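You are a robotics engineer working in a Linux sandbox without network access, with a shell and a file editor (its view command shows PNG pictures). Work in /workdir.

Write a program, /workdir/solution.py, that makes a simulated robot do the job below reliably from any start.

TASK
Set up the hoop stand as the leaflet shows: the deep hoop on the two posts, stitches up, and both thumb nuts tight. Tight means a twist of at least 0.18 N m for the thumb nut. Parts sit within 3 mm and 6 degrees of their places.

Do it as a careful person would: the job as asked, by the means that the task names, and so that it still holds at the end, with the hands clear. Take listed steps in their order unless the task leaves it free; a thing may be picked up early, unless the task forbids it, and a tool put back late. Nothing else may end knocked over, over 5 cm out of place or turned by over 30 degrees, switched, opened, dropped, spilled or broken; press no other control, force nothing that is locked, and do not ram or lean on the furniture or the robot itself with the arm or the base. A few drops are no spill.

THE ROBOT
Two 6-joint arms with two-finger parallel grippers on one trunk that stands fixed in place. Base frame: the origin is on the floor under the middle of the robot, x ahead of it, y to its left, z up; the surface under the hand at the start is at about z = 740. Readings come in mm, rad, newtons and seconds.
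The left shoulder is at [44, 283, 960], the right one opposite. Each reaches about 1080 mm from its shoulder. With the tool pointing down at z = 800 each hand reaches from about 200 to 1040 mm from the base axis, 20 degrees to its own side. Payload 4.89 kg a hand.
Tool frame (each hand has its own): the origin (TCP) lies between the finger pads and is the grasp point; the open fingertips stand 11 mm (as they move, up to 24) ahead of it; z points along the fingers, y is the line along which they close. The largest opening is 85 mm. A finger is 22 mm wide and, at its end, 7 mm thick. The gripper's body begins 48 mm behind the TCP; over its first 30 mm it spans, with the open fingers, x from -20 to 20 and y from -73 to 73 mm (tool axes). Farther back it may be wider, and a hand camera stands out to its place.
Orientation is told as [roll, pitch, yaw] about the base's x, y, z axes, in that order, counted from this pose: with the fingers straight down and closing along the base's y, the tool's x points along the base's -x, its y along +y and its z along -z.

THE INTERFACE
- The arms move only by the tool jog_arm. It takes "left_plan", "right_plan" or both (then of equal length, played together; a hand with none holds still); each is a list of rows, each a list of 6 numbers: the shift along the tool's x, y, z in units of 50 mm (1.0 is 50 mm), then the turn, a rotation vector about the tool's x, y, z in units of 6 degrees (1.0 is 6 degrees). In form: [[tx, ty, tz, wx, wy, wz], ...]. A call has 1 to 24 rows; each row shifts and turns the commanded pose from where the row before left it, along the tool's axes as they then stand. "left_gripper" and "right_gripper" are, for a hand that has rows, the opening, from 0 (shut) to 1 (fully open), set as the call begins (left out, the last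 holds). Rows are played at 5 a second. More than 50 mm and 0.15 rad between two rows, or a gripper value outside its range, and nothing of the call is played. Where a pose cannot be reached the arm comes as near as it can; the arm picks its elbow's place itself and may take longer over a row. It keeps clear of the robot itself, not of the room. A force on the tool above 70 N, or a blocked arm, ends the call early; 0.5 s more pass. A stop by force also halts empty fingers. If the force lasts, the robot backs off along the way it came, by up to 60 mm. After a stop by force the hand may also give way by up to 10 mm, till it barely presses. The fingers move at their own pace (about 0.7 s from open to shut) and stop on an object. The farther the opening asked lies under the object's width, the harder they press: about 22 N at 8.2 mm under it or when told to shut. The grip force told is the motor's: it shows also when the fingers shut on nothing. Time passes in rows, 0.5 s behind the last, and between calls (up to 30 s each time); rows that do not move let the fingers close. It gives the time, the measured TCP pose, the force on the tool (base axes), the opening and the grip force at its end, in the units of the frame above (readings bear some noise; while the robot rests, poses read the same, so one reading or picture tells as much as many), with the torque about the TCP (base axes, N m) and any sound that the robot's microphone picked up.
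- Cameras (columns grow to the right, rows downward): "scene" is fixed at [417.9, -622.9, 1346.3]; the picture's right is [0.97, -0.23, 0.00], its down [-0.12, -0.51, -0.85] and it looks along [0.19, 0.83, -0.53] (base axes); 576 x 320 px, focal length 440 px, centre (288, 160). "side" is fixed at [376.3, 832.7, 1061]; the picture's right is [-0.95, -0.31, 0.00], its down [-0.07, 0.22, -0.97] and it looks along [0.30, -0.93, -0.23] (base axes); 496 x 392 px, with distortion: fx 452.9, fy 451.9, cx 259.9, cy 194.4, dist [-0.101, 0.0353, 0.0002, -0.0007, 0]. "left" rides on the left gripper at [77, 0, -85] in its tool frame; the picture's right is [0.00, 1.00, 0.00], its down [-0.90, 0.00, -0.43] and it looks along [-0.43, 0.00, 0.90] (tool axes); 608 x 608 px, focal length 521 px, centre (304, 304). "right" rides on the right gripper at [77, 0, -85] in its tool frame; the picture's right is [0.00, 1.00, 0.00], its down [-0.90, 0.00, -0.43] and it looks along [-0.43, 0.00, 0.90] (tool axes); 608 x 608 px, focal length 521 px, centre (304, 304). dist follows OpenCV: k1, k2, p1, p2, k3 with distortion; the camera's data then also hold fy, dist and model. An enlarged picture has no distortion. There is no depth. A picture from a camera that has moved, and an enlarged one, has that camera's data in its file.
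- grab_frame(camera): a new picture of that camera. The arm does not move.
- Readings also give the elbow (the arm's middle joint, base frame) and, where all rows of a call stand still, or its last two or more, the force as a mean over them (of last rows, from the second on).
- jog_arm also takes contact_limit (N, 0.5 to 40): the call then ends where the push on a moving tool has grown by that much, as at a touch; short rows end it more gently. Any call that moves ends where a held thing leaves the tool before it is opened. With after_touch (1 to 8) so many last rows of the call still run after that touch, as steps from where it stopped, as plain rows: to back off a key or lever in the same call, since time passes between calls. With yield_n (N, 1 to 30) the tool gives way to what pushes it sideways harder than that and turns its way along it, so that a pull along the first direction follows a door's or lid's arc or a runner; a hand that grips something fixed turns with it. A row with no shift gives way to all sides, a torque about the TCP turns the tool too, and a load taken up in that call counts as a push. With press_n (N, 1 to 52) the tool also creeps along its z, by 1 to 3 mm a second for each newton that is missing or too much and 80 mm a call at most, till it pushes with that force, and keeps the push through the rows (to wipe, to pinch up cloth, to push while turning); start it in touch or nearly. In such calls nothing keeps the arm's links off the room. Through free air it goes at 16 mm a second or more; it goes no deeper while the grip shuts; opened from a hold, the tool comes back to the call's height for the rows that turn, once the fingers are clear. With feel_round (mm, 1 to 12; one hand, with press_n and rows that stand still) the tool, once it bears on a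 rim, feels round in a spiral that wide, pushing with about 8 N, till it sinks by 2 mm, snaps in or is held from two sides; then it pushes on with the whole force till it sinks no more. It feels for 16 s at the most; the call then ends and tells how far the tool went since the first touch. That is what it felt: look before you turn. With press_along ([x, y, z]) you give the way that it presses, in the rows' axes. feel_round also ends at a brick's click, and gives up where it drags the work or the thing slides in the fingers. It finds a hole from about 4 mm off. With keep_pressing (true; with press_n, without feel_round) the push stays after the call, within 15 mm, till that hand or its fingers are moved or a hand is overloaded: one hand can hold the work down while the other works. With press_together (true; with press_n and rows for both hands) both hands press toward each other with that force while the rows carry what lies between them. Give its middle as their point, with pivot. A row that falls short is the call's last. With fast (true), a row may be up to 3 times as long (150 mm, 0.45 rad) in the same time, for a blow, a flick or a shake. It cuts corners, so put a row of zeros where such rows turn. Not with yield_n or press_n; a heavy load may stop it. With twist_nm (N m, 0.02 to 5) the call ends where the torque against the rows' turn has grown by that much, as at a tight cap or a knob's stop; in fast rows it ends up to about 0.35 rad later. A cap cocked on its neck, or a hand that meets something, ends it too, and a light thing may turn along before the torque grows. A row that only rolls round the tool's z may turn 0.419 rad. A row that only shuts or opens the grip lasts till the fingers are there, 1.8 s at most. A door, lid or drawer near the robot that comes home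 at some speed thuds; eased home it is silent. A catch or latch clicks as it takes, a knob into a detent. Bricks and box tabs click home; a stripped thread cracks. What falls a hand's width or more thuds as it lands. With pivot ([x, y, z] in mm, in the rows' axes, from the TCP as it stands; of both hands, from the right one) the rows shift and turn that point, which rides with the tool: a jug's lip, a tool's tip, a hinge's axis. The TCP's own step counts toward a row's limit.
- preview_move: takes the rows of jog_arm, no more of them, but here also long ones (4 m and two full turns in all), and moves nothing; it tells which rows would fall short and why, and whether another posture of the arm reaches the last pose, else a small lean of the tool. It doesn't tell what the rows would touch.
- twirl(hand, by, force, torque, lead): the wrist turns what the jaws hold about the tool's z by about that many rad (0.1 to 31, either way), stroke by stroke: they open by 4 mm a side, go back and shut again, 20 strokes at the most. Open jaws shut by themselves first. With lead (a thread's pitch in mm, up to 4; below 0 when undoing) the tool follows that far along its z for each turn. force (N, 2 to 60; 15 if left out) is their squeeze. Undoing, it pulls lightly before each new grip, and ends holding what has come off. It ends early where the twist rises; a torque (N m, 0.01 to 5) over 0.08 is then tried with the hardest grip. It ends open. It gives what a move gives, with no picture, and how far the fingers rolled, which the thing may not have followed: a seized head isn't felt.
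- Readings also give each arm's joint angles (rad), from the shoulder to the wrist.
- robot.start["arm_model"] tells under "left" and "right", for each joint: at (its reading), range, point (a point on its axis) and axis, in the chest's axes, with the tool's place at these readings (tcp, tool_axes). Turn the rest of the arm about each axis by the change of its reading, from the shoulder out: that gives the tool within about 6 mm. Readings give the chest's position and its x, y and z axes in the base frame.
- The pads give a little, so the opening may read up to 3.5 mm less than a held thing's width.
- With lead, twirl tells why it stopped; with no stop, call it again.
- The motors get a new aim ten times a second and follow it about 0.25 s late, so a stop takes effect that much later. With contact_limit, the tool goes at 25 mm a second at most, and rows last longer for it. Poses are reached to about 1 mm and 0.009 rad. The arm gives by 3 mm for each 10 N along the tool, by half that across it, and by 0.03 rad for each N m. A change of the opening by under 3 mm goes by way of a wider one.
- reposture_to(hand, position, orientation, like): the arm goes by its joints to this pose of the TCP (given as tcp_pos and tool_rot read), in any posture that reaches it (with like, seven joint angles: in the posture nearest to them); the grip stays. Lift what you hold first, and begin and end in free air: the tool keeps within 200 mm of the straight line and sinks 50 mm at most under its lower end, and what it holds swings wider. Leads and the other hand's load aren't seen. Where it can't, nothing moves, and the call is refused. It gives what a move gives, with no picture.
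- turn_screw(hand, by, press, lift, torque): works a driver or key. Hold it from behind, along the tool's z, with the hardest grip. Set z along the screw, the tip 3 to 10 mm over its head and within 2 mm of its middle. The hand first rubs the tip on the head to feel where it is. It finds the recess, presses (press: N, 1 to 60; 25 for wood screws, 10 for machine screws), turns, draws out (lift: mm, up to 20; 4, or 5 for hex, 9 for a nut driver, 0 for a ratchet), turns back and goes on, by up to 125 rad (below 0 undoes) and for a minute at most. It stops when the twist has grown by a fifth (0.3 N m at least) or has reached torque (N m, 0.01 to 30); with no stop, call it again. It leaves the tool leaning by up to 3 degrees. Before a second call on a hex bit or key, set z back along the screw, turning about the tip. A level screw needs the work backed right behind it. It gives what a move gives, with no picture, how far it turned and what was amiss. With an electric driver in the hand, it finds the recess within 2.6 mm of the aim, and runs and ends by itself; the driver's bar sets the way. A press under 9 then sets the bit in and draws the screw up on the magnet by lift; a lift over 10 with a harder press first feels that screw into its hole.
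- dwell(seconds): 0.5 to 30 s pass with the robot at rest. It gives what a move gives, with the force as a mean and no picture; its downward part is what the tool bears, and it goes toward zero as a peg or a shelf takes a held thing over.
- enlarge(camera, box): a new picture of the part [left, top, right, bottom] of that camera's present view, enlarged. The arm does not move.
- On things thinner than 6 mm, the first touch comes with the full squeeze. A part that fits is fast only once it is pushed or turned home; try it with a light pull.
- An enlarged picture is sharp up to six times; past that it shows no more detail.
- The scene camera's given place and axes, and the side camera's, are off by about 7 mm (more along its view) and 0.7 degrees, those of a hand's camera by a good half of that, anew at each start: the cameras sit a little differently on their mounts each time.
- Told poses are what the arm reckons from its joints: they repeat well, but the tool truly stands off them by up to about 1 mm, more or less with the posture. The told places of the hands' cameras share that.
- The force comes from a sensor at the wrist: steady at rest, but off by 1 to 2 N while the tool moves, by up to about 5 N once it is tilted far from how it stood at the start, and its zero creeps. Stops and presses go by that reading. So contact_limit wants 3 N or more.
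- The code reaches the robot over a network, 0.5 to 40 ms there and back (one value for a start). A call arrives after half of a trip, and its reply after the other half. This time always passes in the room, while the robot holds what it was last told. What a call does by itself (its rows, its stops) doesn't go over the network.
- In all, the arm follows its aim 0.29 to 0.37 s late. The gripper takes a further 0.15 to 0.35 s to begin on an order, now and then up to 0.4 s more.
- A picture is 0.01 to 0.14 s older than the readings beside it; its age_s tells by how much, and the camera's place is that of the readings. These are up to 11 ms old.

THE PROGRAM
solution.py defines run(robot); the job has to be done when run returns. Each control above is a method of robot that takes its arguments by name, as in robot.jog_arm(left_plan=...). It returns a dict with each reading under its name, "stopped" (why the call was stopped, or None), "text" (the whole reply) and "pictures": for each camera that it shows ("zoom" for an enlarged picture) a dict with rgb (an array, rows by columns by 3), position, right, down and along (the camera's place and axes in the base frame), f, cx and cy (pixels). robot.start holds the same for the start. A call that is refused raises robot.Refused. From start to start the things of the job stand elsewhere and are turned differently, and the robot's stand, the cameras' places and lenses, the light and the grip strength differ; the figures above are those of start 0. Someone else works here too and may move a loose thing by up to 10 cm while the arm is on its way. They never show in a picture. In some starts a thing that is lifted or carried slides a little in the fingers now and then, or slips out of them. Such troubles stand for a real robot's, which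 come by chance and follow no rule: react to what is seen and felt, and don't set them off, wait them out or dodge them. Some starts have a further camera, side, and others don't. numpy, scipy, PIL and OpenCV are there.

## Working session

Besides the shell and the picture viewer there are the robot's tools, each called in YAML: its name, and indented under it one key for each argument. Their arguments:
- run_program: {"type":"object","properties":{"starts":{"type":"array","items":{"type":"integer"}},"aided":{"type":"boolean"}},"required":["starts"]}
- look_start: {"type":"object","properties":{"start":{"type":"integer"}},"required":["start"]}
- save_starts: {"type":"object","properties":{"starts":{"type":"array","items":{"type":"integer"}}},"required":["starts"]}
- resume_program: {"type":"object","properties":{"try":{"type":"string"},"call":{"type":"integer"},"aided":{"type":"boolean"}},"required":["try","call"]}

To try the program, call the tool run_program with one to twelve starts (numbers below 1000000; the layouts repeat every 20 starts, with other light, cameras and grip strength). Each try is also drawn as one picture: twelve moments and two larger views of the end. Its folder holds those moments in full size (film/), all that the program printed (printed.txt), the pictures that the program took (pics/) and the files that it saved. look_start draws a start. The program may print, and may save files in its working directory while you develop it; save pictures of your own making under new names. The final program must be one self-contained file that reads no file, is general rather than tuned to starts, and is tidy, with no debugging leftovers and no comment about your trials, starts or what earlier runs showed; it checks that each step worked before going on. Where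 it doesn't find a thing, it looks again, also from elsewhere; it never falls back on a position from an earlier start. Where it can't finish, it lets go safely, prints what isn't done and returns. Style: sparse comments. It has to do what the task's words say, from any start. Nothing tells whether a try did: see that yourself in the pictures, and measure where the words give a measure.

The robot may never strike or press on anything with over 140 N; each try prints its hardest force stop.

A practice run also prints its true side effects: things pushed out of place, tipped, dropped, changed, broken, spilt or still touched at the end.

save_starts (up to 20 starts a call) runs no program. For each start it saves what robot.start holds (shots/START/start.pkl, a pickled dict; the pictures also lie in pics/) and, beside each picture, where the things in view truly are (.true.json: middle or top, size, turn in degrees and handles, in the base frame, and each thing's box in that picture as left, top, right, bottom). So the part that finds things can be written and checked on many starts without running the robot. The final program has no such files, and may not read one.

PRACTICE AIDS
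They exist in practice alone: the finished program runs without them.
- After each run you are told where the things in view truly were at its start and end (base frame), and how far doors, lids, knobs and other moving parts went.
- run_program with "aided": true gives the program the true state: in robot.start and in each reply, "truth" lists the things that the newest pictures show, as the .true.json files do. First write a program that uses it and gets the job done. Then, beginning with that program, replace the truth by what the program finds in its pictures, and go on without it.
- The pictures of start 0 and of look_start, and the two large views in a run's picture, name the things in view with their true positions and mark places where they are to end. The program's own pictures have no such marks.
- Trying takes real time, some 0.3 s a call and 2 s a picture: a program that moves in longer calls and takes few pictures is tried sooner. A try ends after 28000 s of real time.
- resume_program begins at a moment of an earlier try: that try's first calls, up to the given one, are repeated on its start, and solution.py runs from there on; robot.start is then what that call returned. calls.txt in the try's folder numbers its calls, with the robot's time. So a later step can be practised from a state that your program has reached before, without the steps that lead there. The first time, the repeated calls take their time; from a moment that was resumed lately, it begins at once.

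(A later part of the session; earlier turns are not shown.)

run_program:
  starts: [200,201,202,203,204,205,206,207]

```text
start 200: the program ran to its end; ended at 1384 s after 435 calls; force stops 0; side effects: none; picture: runs/034_start200/film.png
truly, at the start (base frame, mm): hoop stand base middle [733.0, 15.0, 755.0], turned -86.0 degrees; square post middle [575.0, 118.0, 803.0], turned -90.0 degrees; square post middle [575.0, 62.0, 803.0], turned -90.0 degrees; deep embroidery hoop middle [663.0, 236.0, 748.0], turned -10.0 degrees; thumb nut middle [629.0, 21.0, 747.0], turned 81.0 degrees; thumb nut middle [639.0, -48.0, 747.0], turned 84.0 degrees; notched arm middle [690.0, -169.0, 750.0], turned -180.0 degrees; notched arm middle [690.0, -227.0, 750.0], turned 180.0 degrees; bearing ring middle [565.0, -310.0, 745.0], turned -90.0 degrees; bearing ring middle [565.0, -380.0, 745.0], turned -90.0 degrees; swift foot middle [735.0, -395.0, 789.0], turned -90.0 degrees; swift knob middle [565.0, -453.0, 752.0], turned -90.0 degrees; red tape gun middle [714.0, 452.0, 769.0], turned 10.0 degrees
truly, at the end (base frame, mm): hoop stand base middle [733.0, 15.0, 755.0], turned -86.0 degrees; square post middle [740.0, -72.0, 813.0], turned -88.0 degrees; square post middle [726.0, 103.0, 813.0], turned 92.0 degrees; deep embroidery hoop middle [738.0, 16.0, 863.0], turned -85.0 degrees; thumb nut middle [726.0, 103.0, 876.0], turned 3.0 degrees; thumb nut middle [740.0, -72.0, 876.0], turned -89.0 degrees; swift peg middle [585.0, -575.0, 786.0], turned -90.0 degrees; brown carton back bottom flap middle [586.0, 660.0, 751.0], turned to 0.0 degrees (shut 90.0, open 0.0); brown carton right bottom flap middle [590.0, 630.0, 744.0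], turned to -0.0 degrees (shut 90.0, open 0.0); swift peg middle [635.0, -575.0, 786.0], turned -90.0 degrees; swift knob middle [565.0, -453.0, 752.0], turned -90.0 degrees; brown carton front bottom flap middle [586.0, 800.0, 742.0], turned to 0.0 degrees (shut 90.0, open 0.0); swift peg middle [685.0, -575.0, 786.0], turned -90.0 degrees; brown carton left bottom flap middle [590.0, 830.0, 748.0], turned to 0.0 degrees (shut 90.0, open 0.0)
truly, parts that move: brown carton back bottom flap turns from 90 (shut) to 0 (open) degrees: 0 at the start, 0 to 0 on the way, 0 at the end; brown carton right bottom flap turns from 90 (shut) to 0 (open) degrees: -0 at the start, -0 to -0 on the way, -0 at the end; brown carton front bottom flap turns from 90 (shut) to 0 (open) degrees: 0 at the start, 0 to 0 on the way, 0 at the end; brown carton left bottom flap turns from 90 (shut) to 0 (open) degrees: 0 at the start, 0 to 0 on the way, 0 at the end; brown carton right wall turns from 90 (shut) to 0 (open) degrees: 2 at the start, 2 to 2 on the way, 2 at the end; brown carton back wall turns from 90 (shut) to 0 (open) degrees: 178 at the start, 178 to 178 on the way, 178 at the end; brown carton back top flap turns from 90 (shut) to 0 (open) degrees: 0 at the start, 0 to 0 on the way, 0 at the end
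Setback: the thumb nut has slipped.
Setback: the thumb nut has slipped.
The hoop stand is set up.

start 201: the program ran to its end; ended at 1571 s after 493 calls; force stops 0; side effects: none; picture: runs/034_start201/film.png
truly, at the start (base frame, mm): hoop stand base middle [551.0, -8.0, 755.0], turned 68.0 degrees; square post middle [425.0, 118.0, 803.0], turned -90.0 degrees; square post middle [425.0, 62.0, 803.0], turned -90.0 degrees; deep embroidery hoop middle [572.0, 263.0, 748.0], turned 4.0 degrees; thumb nut middle [367.0, 87.0, 747.0], turned 108.0 degrees; thumb nut middle [422.0, 190.0, 747.0], turned 24.0 degrees; notched arm middle [540.0, -169.0, 750.0], turned -180.0 degrees; red tape gun middle [564.0, 452.0, 769.0], turned 10.0 degrees; notched arm middle [540.0, -227.0, 750.0], turned 180.0 degrees; bearing ring middle [415.0, -310.0, 745.0], turned -90.0 degrees; swift foot middle [585.0, -395.0, 789.0], turned -90.0 degrees; hoop stand leaflet middle [813.0, 118.0, 873.0], turned -93.0 degrees; bearing ring middle [415.0, -380.0, 745.0], turned -90.0 degrees; brown carton right top flap middle [600.0, 630.0, 744.0], turned to -0.0 degrees (shut 90.0, open 0.0); brown carton right wall middle [520.0, 630.0, 744.0], turned to 2.0 degrees (shut 90.0, open 0.0); skein swift leaflet middle [834.0, -375.0, 873.0], turned -90.0 degrees
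truly, at the end (base frame, mm): hoop stand base middle [551.0, -8.0, 755.0], turned 68.0 degrees; square post middle [518.0, -89.0, 813.0], turned -115.0 degrees; square post middle [585.0, 74.0, 813.0], turned 65.0 degrees; deep embroidery hoop middle [555.0, -10.0, 863.0], turned -112.0 degrees; thumb nut middle [518.0, -89.0, 876.0], turned 149.0 degrees; thumb nut middle [585.0, 74.0, 876.0], turned -134.0 degrees; swift peg middle [435.0, -575.0, 786.0], turned -90.0 degrees; swift peg middle [485.0, -575.0, 786.0], turned -90.0 degrees; brown carton back bottom flap middle [436.0, 660.0, 751.0], turned to 0.0 degrees (shut 90.0, open 0.0); brown carton right bottom flap middle [440.0, 630.0, 744.0], turned to -0.0 degrees (shut 90.0, open 0.0); swift peg middle [535.0, -575.0, 786.0], turned -90.0 degrees; swift knob middle [415.0, -453.0, 752.0], turned -90.0 degrees; brown carton back wall middle [520.0, 660.0, 751.0], turned to 178.0 degrees (shut 90.0, open 0.0); brown carton right wall middle [520.0, 630.0, 744.0], turned to 2.0 degrees (shut 90.0, open 0.0); swift peg middle [585.0, -575.0, 786.0], turned -90.0 degrees; brown carton front bottom flap middle [436.0, 800.0, 742.0], turned to 0.0 degrees (shut 90.0, open 0.0)
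truly, parts that move: brown carton right top flap turns from 90 (shut) to 0 (open) degrees: -0 at the start, -0 to -0 on the way, -0 at the end; brown carton right wall turns from 90 (shut) to 0 (open) degrees: 2 at the start, 2 to 2 on the way, 2 at the end; brown carton back bottom flap turns from 90 (shut) to 0 (open) degrees: 0 at the start, 0 to 0 on the way, 0 at the end; brown carton right bottom flap turns from 90 (shut) to 0 (open) degrees: -0 at the start, -0 to -0 on the way, -0 at the end; brown carton back wall turns from 90 (shut) to 0 (open) degrees: 178 at the start, 178 to 178 on the way, 178 at the end; brown carton front bottom flap turns from 90 (shut) to 0 (open) degrees: 0 at the start, 0 to 0 on the way, 0 at the end; brown carton left bottom flap turns from 90 (shut) to 0 (open) degrees: 0 at the start, 0 to 0 on the way, 0 at the end; brown carton back top flap turns from 90 (shut) to 0 (open) degrees: 0 at the start, 0 to 0 on the way, 0 at the end
Setback: the thumb nut has slipped.
Setback: the fingers did not get to the thumb nut.
Setback: the thumb nut is not where it was.
Setback: the thumb nut is not where it was.
Setback: the left hand was stopped in row 21 (left hand): the held thing left the tool; the commanded pose is now the measured one.
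The hoop stand is set up.

start 202: the program ran to its end; ended at 997 s after 315 calls; force stops 0; side effects: none; picture: runs/034_start202/film.png
truly, at the start (base frame, mm): hoop stand base middle [700.0, 54.0, 755.0], turned 80.0 degrees; square post middle [475.0, 168.0, 803.0], turned -90.0 degrees; square post middle [475.0, 112.0, 803.0], turned -90.0 degrees; deep embroidery hoop middle [571.0, 317.0, 748.0], turned 0.0 degrees; thumb nut middle [547.0, 125.0, 747.0], turned -138.0 degrees; thumb nut middle [604.0, 127.0, 747.0], turned 27.0 degrees; red tape gun middle [614.0, 502.0, 769.0], turned 10.0 degrees; notched arm middle [590.0, -177.0, 750.0], turned 180.0 degrees; notched arm middle [590.0, -119.0, 750.0], turned -180.0 degrees; bearing ring middle [465.0, -260.0, 745.0], turned -90.0 degrees; bearing ring middle [465.0, -330.0, 745.0], turned -90.0 degrees; swift foot middle [635.0, -345.0, 789.0], turned -90.0 degrees; swift knob middle [465.0, -403.0, 752.0], turned -90.0 degrees; brown carton right top flap middle [650.0, 680.0, 744.0], turned to -0.0 degrees (shut 90.0, open 0.0); brown carton back wall middle [570.0, 710.0, 751.0], turned to 178.0 degrees (shut 90.0, open 0.0); hoop stand leaflet middle [884.0, 170.0, 873.0], turned -90.0 degrees
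truly, at the end (base frame, mm): hoop stand base middle [700.0, 54.0, 755.0], turned 80.0 degrees; square post middle [685.0, -33.0, 813.0], turned -102.0 degrees; square post middle [715.0, 141.0, 813.0], turned 78.0 degrees; deep embroidery hoop middle [705.0, 53.0, 863.0], turned -99.0 degrees; thumb nut middle [685.0, -33.0, 876.0], turned 147.0 degrees; thumb nut middle [715.0, 141.0, 876.0], turned -119.0 degrees; swift peg middle [485.0, -525.0, 786.0], turned -90.0 degrees; swift peg middle [535.0, -525.0, 786.0], turned -90.0 degrees; brown carton back bottom flap middle [486.0, 710.0, 751.0], turned to 0.0 degrees (shut 90.0, open 0.0); swift peg middle [585.0, -525.0, 786.0], turned -90.0 degrees; swift knob middle [465.0, -403.0, 752.0], turned -90.0 degrees; brown carton back wall middle [570.0, 710.0, 751.0], turned to 178.0 degrees (shut 90.0, open 0.0); swift peg middle [635.0, -525.0, 786.0], turned -90.0 degrees; brown carton left bottom flap middle [490.0, 880.0, 748.0], turned to 0.0 degrees (shut 90.0, open 0.0); red tape gun middle [614.0, 502.0, 769.0], turned 10.0 degrees; bearing ring middle [465.0, -330.0, 745.0], turned -90.0 degrees
truly, parts that move: brown carton right top flap turns from 90 (shut) to 0 (open) degrees: -0 at the start, -0 to -0 on the way, -0 at the end; brown carton back wall turns from 90 (shut) to 0 (open) degrees: 178 at the start, 178 to 178 on the way, 178 at the end; brown carton back top flap turns from 90 (shut) to 0 (open) degrees: 0 at the start, 0 to 0 on the way, 0 at the end; brown carton back bottom flap turns from 90 (shut) to 0 (open) degrees: 0 at the start, 0 to 0 on the way, 0 at the end; brown carton left bottom flap turns from 90 (shut) to 0 (open) degrees: 0 at the start, 0 to 0 on the way, 0 at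 the end; brown carton right wall turns from 90 (shut) to 0 (open) degrees: 2 at the start, 2 to 2 on the way, 2 at the end
The hoop stand is set up.

start 203: the program ran to its end; ended at 1020 s after 318 calls; force stops 0; side effects: none; picture: runs/034_start203/film.png
truly, at the start (base frame, mm): hoop stand base middle [622.0, -40.0, 755.0], turned 44.0 degrees; square post middle [475.0, 18.0, 803.0], turned -90.0 degrees; square post middle [475.0, -38.0, 803.0], turned -90.0 degrees; deep embroidery hoop middle [632.0, 167.0, 748.0], turned -3.0 degrees; thumb nut middle [461.0, -151.0, 747.0], turned 8.0 degrees; thumb nut middle [440.0, 133.0, 747.0], turned 75.0 degrees; swift foot middle [635.0, -495.0, 789.0], turned -90.0 degrees; notched arm middle [590.0, -327.0, 750.0], turned 180.0 degrees; skein swift leaflet middle [884.0, -475.0, 873.0], turned -90.0 degrees; notched arm middle [590.0, -269.0, 750.0], turned -180.0 degrees; bearing ring middle [465.0, -410.0, 745.0], turned -90.0 degrees; bearing ring middle [465.0, -480.0, 745.0], turned -90.0 degrees; swift peg middle [635.0, -675.0, 786.0], turned -90.0 degrees; swift knob middle [465.0, -553.0, 752.0], turned -90.0 degrees; swift peg middle [585.0, -675.0, 786.0], turned -90.0 degrees; red tape gun middle [614.0, 352.0, 769.0], turned 10.0 degrees
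truly, at the end (base frame, mm): hoop stand base middle [622.0, -40.0, 755.0], turned 44.0 degrees; square post middle [560.0, -102.0, 813.0], turned -138.0 degrees; square post middle [685.0, 21.0, 813.0], turned -138.0 degrees; deep embroidery hoop middle [618.0, -37.0, 863.0], turned 45.0 degrees; thumb nut middle [560.0, -102.0, 876.0], turned 18.0 degrees; thumb nut middle [685.0, 21.0, 876.0], turned 108.0 degrees; swift peg middle [485.0, -675.0, 786.0], turned -90.0 degrees; swift knob middle [465.0, -553.0, 752.0], turned -90.0 degrees; swift peg middle [535.0, -675.0, 786.0], turned -90.0 degrees; bearing ring middle [465.0, -480.0, 745.0], turned -90.0 degrees; swift peg middle [585.0, -675.0, 786.0], turned -90.0 degrees; brown carton back wall middle [570.0, 560.0, 751.0], turned to 178.0 degrees (shut 90.0, open 0.0); bearing ring middle [465.0, -410.0, 745.0], turned -90.0 degrees; brown carton left wall middle [570.0, 730.0, 748.0], turned to 2.0 degrees (shut 90.0, open 0.0); swift peg middle [635.0, -675.0, 786.0], turned -90.0 degrees; floss pack middle [505.0, 865.0, 754.0], turned 2.0 degrees
truly, parts that move: brown carton back bottom flap turns from 90 (shut) to 0 (open) degrees: 0 at the start, 0 to 0 on the way, 0 at the end; brown carton right bottom flap turns from 90 (shut) to 0 (open) degrees: -0 at the start, -0 to -0 on the way, -0 at the end; brown carton back wall turns from 90 (shut) to 0 (open) degrees: 178 at the start, 178 to 178 on the way, 178 at the end; brown carton right wall turns from 90 (shut) to 0 (open) degrees: 2 at the start, 2 to 2 on the way, 2 at the end; brown carton left wall turns from 90 (shut) to 0 (open) degrees: 2 at the start, 2 to 2 on the way, 2 at the end; brown carton back top flap turns from 90 (shut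) to 0 (open) degrees: 0 at the start, 0 to 0 on the way, 0 at the end
The hoop stand is set up.

start 204: the program ran to its end; ended at 895 s after 295 calls; force stops 0; side effects: none; picture: runs/034_start204/film.png
truly, at the start (base frame, mm): hoop stand base middle [601.0, -12.0, 755.0], turned 49.0 degrees; square post middle [425.0, 118.0, 803.0], turned -90.0 degrees; square post middle [425.0, 62.0, 803.0], turned -90.0 degrees; deep embroidery hoop middle [582.0, 206.0, 748.0], turned 3.0 degrees; thumb nut middle [436.0, -120.0, 747.0], turned 18.0 degrees; thumb nut middle [393.0, -16.0, 747.0], turned -129.0 degrees; hoop stand leaflet middle [834.0, 120.0, 873.0], turned -90.0 degrees; skein swift leaflet middle [834.0, -375.0, 873.0], turned -90.0 degrees; notched arm middle [540.0, -227.0, 750.0], turned 180.0 degrees; swift foot middle [585.0, -395.0, 789.0], turned -90.0 degrees; notched arm middle [540.0, -169.0, 750.0], turned -180.0 degrees; red tape gun middle [564.0, 452.0, 769.0], turned 10.0 degrees; bearing ring middle [415.0, -310.0, 745.0], turned -90.0 degrees; bearing ring middle [415.0, -380.0, 745.0], turned -90.0 degrees; swift peg middle [585.0, -575.0, 786.0], turned -90.0 degrees; swift peg middle [535.0, -575.0, 786.0], turned -90.0 degrees
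truly, at the end (base frame, mm): hoop stand base middle [601.0, -12.0, 755.0], turned 49.0 degrees; square post middle [543.0, -78.0, 814.0], turned -134.0 degrees; square post middle [659.0, 54.0, 814.0], turned 46.0 degrees; deep embroidery hoop middle [597.0, -10.0, 863.0], turned 49.0 degrees; thumb nut middle [543.0, -79.0, 876.0], turned -2.0 degrees; thumb nut middle [659.0, 54.0, 876.0], turned -131.0 degrees; swift peg middle [435.0, -575.0, 786.0], turned -90.0 degrees; swift peg middle [485.0, -575.0, 786.0], turned -90.0 degrees; brown carton back bottom flap middle [436.0, 660.0, 751.0], turned to 0.0 degrees (shut 90.0, open 0.0); swift peg middle [535.0, -575.0, 786.0], turned -90.0 degrees; swift knob middle [415.0, -453.0, 752.0], turned -90.0 degrees; brown carton back wall middle [520.0, 660.0, 751.0], turned to 178.0 degrees (shut 90.0, open 0.0); swift peg middle [585.0, -575.0, 786.0], turned -90.0 degrees; brown carton left bottom flap middle [440.0, 830.0, 748.0], turned to 0.0 degrees (shut 90.0, open 0.0); bearing ring middle [415.0, -380.0, 745.0], turned -90.0 degrees; brown carton back top flap middle [604.0, 660.0, 751.0], turned to 0.0 degrees (shut 90.0, open 0.0)
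truly, parts that move: brown carton back bottom flap turns from 90 (shut) to 0 (open) degrees: 0 at the start, 0 to 0 on the way, 0 at the end; brown carton back wall turns from 90 (shut) to 0 (open) degrees: 178 at the start, 178 to 178 on the way, 178 at the end; brown carton left bottom flap turns from 90 (shut) to 0 (open) degrees: 0 at the start, 0 to 0 on the way, 0 at the end; brown carton back top flap turns from 90 (shut) to 0 (open) degrees: 0 at the start, 0 to 0 on the way, 0 at the end; brown carton left wall turns from 90 (shut) to 0 (open) degrees: 2 at the start, 2 to 2 on the way, 2 at the end
The hoop stand is set up.

start 205: the program ran to its end; ended at 1056 s after 319 calls; force stops 0; side effects: none; picture: runs/034_start205/film.png
truly, at the start (base frame, mm): hoop stand base middle [788.0, -66.0, 755.0], turned -92.0 degrees; square post middle [575.0, 68.0, 803.0], turned -90.0 degrees; square post middle [575.0, 12.0, 803.0], turned -90.0 degrees; deep embroidery hoop middle [631.0, 202.0, 748.0], turned 6.0 degrees; thumb nut middle [589.0, -94.0, 747.0], turned 61.0 degrees; thumb nut middle [650.0, 26.0, 747.0], turned -20.0 degrees; notched arm middle [690.0, -277.0, 750.0], turned -180.0 degrees; notched arm middle [690.0, -219.0, 750.0], turned -180.0 degrees; bearing ring middle [565.0, -360.0, 745.0], turned -90.0 degrees; swift foot middle [735.0, -445.0, 789.0], turned -90.0 degrees; bearing ring middle [565.0, -430.0, 745.0], turned -90.0 degrees; red tape gun middle [714.0, 402.0, 769.0], turned 10.0 degrees; swift knob middle [565.0, -503.0, 752.0], turned -90.0 degrees; skein swift leaflet middle [984.0, -425.0, 873.0], turned -90.0 degrees; swift peg middle [635.0, -625.0, 786.0], turned -90.0 degrees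; swift peg middle [685.0, -625.0, 786.0], turned -90.0 degrees
truly, at the end (base frame, mm): hoop stand base middle [788.0, -66.0, 755.0], turned -92.0 degrees; square post middle [791.0, 22.0, 813.0], turned -95.0 degrees; square post middle [785.0, -154.0, 813.0], turned 86.0 degrees; deep embroidery hoop middle [792.0, -66.0, 863.0], turned -92.0 degrees; thumb nut middle [785.0, -154.0, 876.0], turned 98.0 degrees; thumb nut middle [791.0, 22.0, 876.0], turned 13.0 degrees; swift peg middle [585.0, -625.0, 786.0], turned -90.0 degrees; brown carton back bottom flap middle [586.0, 610.0, 751.0], turned to 0.0 degrees (shut 90.0, open 0.0); swift knob middle [565.0, -503.0, 752.0], turned -90.0 degrees; swift peg middle [635.0, -625.0, 786.0], turned -90.0 degrees; brown carton front bottom flap middle [586.0, 750.0, 742.0], turned to 0.0 degrees (shut 90.0, open 0.0); brown carton left bottom flap middle [590.0, 780.0, 748.0], turned to 0.0 degrees (shut 90.0, open 0.0); bearing ring middle [565.0, -430.0, 745.0], turned -90.0 degrees; swift peg middle [685.0, -625.0, 786.0], turned -90.0 degrees
truly, parts that move: brown carton back bottom flap turns from 90 (shut) to 0 (open) degrees: 0 at the start, 0 to 0 on the way, 0 at the end; brown carton front bottom flap turns from 90 (shut) to 0 (open) degrees: 0 at the start, 0 to 0 on the way, 0 at the end; brown carton left bottom flap turns from 90 (shut) to 0 (open) degrees: 0 at the start, 0 to 0 on the way, 0 at the end; brown carton right wall turns from 90 (shut) to 0 (open) degrees: 2 at the start, 2 to 2 on the way, 2 at the end; brown carton back wall turns from 90 (shut) to 0 (open) degrees: 178 at the start, 178 to 178 on the way, 178 at the end; brown carton back top flap turns from 90 (shut) to 0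 (open) degrees: 0 at the start, 0 to 0 on the way, 0 at the end
Setback: the thumb nut is not where it was.
The hoop stand is set up.

start 206: the program ran to its end; ended at 945 s after 315 calls; force stops 0; side effects: none; picture: runs/034_start206/film.png
truly, at the start (base frame, mm): hoop stand base middle [804.0, -18.0, 755.0], turned 82.0 degrees; square post middle [575.0, 118.0, 803.0], turned -90.0 degrees; square post middle [575.0, 62.0, 803.0], turned -90.0 degrees; deep embroidery hoop middle [745.0, 241.0, 748.0], turned -90.0 degrees; thumb nut middle [649.0, 17.0, 747.0], turned -137.0 degrees; thumb nut middle [615.0, 248.0, 747.0], turned -154.0 degrees; bearing ring middle [565.0, -310.0, 745.0], turned -90.0 degrees; notched arm middle [690.0, -227.0, 750.0], turned 180.0 degrees; bearing ring middle [565.0, -380.0, 745.0], turned -90.0 degrees; notched arm middle [690.0, -169.0, 750.0], turned -180.0 degrees; swift foot middle [735.0, -395.0, 789.0], turned -90.0 degrees; swift knob middle [565.0, -453.0, 752.0], turned -90.0 degrees; red tape gun middle [714.0, 452.0, 769.0], turned 10.0 degrees; swift peg middle [585.0, -575.0, 786.0], turned -90.0 degrees; swift peg middle [635.0, -575.0, 786.0], turned -90.0 degrees; swift peg middle [685.0, -575.0, 786.0], turned -90.0 degrees
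truly, at the end (base frame, mm): hoop stand base middle [803.0, -18.0, 755.0], turned 82.0 degrees; square post middle [815.0, 69.0, 813.0], turned 80.0 degrees; square post middle [792.0, -105.0, 813.0], turned 80.0 degrees; deep embroidery hoop middle [808.0, -19.0, 863.0], turned -98.0 degrees; thumb nut middle [792.0, -105.0, 876.0], turned -111.0 degrees; thumb nut middle [815.0, 69.0, 876.0], turned -96.0 degrees; swift peg middle [585.0, -575.0, 786.0], turned -90.0 degrees; brown carton back bottom flap middle [586.0, 660.0, 751.0], turned to 0.0 degrees (shut 90.0, open 0.0); brown carton right bottom flap middle [590.0, 630.0, 744.0], turned to -0.0 degrees (shut 90.0, open 0.0); swift peg middle [635.0, -575.0, 786.0], turned -90.0 degrees; swift knob middle [565.0, -453.0, 752.0], turned -90.0 degrees; swift peg middle [685.0, -575.0, 786.0], turned -90.0 degrees; brown carton left bottom flap middle [590.0, 830.0, 748.0], turned to 0.0 degrees (shut 90.0, open 0.0)
truly, parts that move: brown carton right bottom flap turns from 90 (shut) to 0 (open) degrees: -0 at the start, -0 to -0 on the way, -0 at the end; brown carton right wall turns from 90 (shut) to 0 (open) degrees: 2 at the start, 2 to 2 on the way, 2 at the end; brown carton back bottom flap turns from 90 (shut) to 0 (open) degrees: 0 at the start, 0 to 0 on the way, 0 at the end; brown carton left bottom flap turns from 90 (shut) to 0 (open) degrees: 0 at the start, 0 to 0 on the way, 0 at the end; brown carton back top flap turns from 90 (shut) to 0 (open) degrees: 0 at the start, 0 to 0 on the way, 0 at the end; brown carton back wall turns from 90 (shut) to 0 (open) degrees: 178 at the start, 178 to 178 on the way, 178 at the end
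The hoop stand is set up.

start 207: the program ran to its end; ended at 1058 s after 353 calls; force stops 0; side effects: none; picture: runs/034_start207/film.png
truly, at the start (base frame, mm): hoop stand base middle [692.0, -129.0, 755.0], turned -31.0 degrees; square post middle [525.0, 18.0, 803.0], turned -90.0 degrees; square post middle [525.0, -38.0, 803.0], turned -90.0 degrees; deep embroidery hoop middle [642.0, 147.0, 748.0], turned -19.0 degrees; thumb nut middle [588.0, 13.0, 747.0], turned -16.0 degrees; thumb nut middle [526.0, -101.0, 747.0], turned -92.0 degrees; notched arm middle [640.0, -327.0, 750.0], turned -180.0 degrees; notched arm middle [640.0, -269.0, 750.0], turned -180.0 degrees; bearing ring middle [515.0, -410.0, 745.0], turned -90.0 degrees; swift foot middle [685.0, -495.0, 789.0], turned -90.0 degrees; bearing ring middle [515.0, -480.0, 745.0], turned -90.0 degrees; red tape gun middle [664.0, 352.0, 769.0], turned 10.0 degrees; swift knob middle [515.0, -553.0, 752.0], turned -90.0 degrees; skein swift leaflet middle [934.0, -475.0, 873.0], turned -90.0 degrees; hoop stand leaflet middle [934.0, 20.0, 873.0], turned -90.0 degrees
truly, at the end (base frame, mm): hoop stand base middle [692.0, -129.0, 755.0], turned -31.0 degrees; square post middle [616.0, -84.0, 813.0], turned -123.0 degrees; square post middle [767.0, -174.0, 813.0], turned 147.0 degrees; deep embroidery hoop middle [694.0, -125.0, 863.0], turned -31.0 degrees; thumb nut middle [616.0, -84.0, 876.0], turned 86.0 degrees; thumb nut middle [767.0, -174.0, 876.0], turned 151.0 degrees; swift peg middle [535.0, -675.0, 786.0], turned -90.0 degrees; swift knob middle [515.0, -553.0, 752.0], turned -90.0 degrees; swift peg middle [585.0, -675.0, 786.0], turned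 -90.0 degrees; brown carton back bottom flap middle [536.0, 560.0, 751.0], turned to 0.0 degrees (shut 90.0, open 0.0); brown carton front bottom flap middle [536.0, 700.0, 742.0], turned to 0.0 degrees (shut 90.0, open 0.0); brown carton right bottom flap middle [540.0, 530.0, 744.0], turned to -0.0 degrees (shut 90.0, open 0.0); bearing ring middle [515.0, -480.0, 745.0], turned -90.0 degrees; brown carton left bottom flap middle [540.0, 730.0, 748.0], turned to 0.0 degrees (shut 90.0, open 0.0); swift peg middle [635.0, -675.0, 786.0], turned -90.0 degrees; bearing ring middle [515.0, -410.0, 745.0], turned -90.0 degrees
truly, parts that move: brown carton back bottom flap turns from 90 (shut) to 0 (open) degrees: 0 at the start, 0 to 0 on the way, 0 at the end; brown carton front bottom flap turns from 90 (shut) to 0 (open) degrees: 0 at the start, 0 to 0 on the way, 0 at the end; brown carton right bottom flap turns from 90 (shut) to 0 (open) degrees: -0 at the start, -0 to -0 on the way, -0 at the end; brown carton left bottom flap turns from 90 (shut) to 0 (open) degrees: 0 at the start, 0 to 0 on the way, 0 at the end; brown carton back wall turns from 90 (shut) to 0 (open) degrees: 178 at the start, 178 to 178 on the way, 178 at the end; brown carton right wall turns from 90 (shut) to 0 (open) degrees: 2 at the start, 2 to 2 on the way, 2 at the end; brown carton left wall turns from 90 (shut) to 0 (open) degrees: 2 at the start, 2 to 2 on the way, 2 at the end; brown carton back top flap turns from 90 (shut) to 0 (open) degrees: 0 at the start, 0 to 0 on the way, 0 at the end
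Setback: the post has slipped.
Setback: the thumb nut did not stay in its place.
The hoop stand is set up.
```

View /workdir/runs/034_start201/film.png

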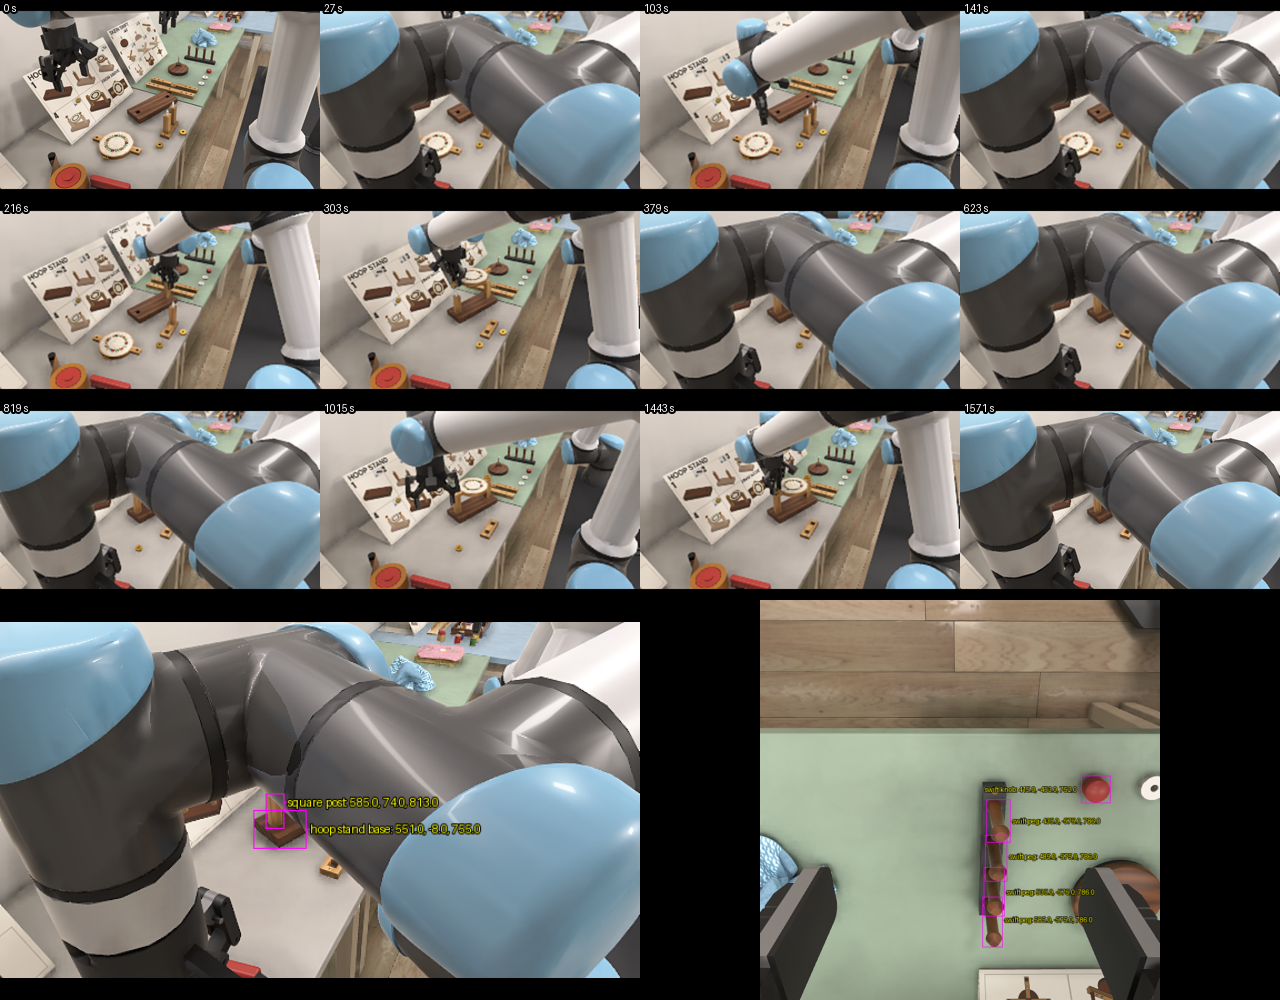

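```bash
cd /workdir; ls runs/034_start201; grep -c . runs/034_start201/calls.txt; grep twirl runs/034_start201/calls.txt | cut -c1-250 | tail -8; df -h /workdir | tail -1
```

```text
calls.txt
film
film.png
pics
printed.txt
solution.py
493
202 591.4 s twirl
205 610.3 s twirl
450 1335.7 s twirl
457 1389.5 s twirl
464 1442.9 s twirl
471 1496.4 s twirl
478 1538.5 s twirl
484 1559.0 s twirl
/dev/vda        252G   11G   71G  13% /
```

```bash
cd /workdir; cat > dev/lastpics.py <<'EOF'
import sys,glob,cv2,numpy as np
ims=[]
for d in sorted(sum((glob.glob(f'/workdir/runs/{p}_start*') for p in sys.argv[1:]),[])):
    f=sorted(glob.glob(d+'/pics/*.png')+glob.glob(d+'/pics/*.jpg'))
    im=cv2.resize(cv2.imread(f[-1]),(330,330),interpolation=cv2.INTER_AREA); print(f[-1])
    cv2.putText(im,d.split('start')[1],(4,18),0,0.6,(0,0,255),2); ims.append(im)
while len(ims)%4: ims.append(ims[0]*0)
cv2.imwrite('/workdir/dev/ends.png',np.vstack([np.hstack(ims[i:i+4]) for i in range(0,len(ims),4)]))
EOF
python3 dev/lastpics.py 034
```

```text
/workdir/runs/034_start200/pics/480_right.png
/workdir/runs/034_start201/pics/541_left.png
/workdir/runs/034_start202/pics/355_left.png
/workdir/runs/034_start203/pics/358_left.png
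/workdir/runs/034_start204/pics/332_right.png
/workdir/runs/034_start205/pics/359_right.png
/workdir/runs/034_start206/pics/353_left.png
/workdir/runs/034_start207/pics/392_left.png
```

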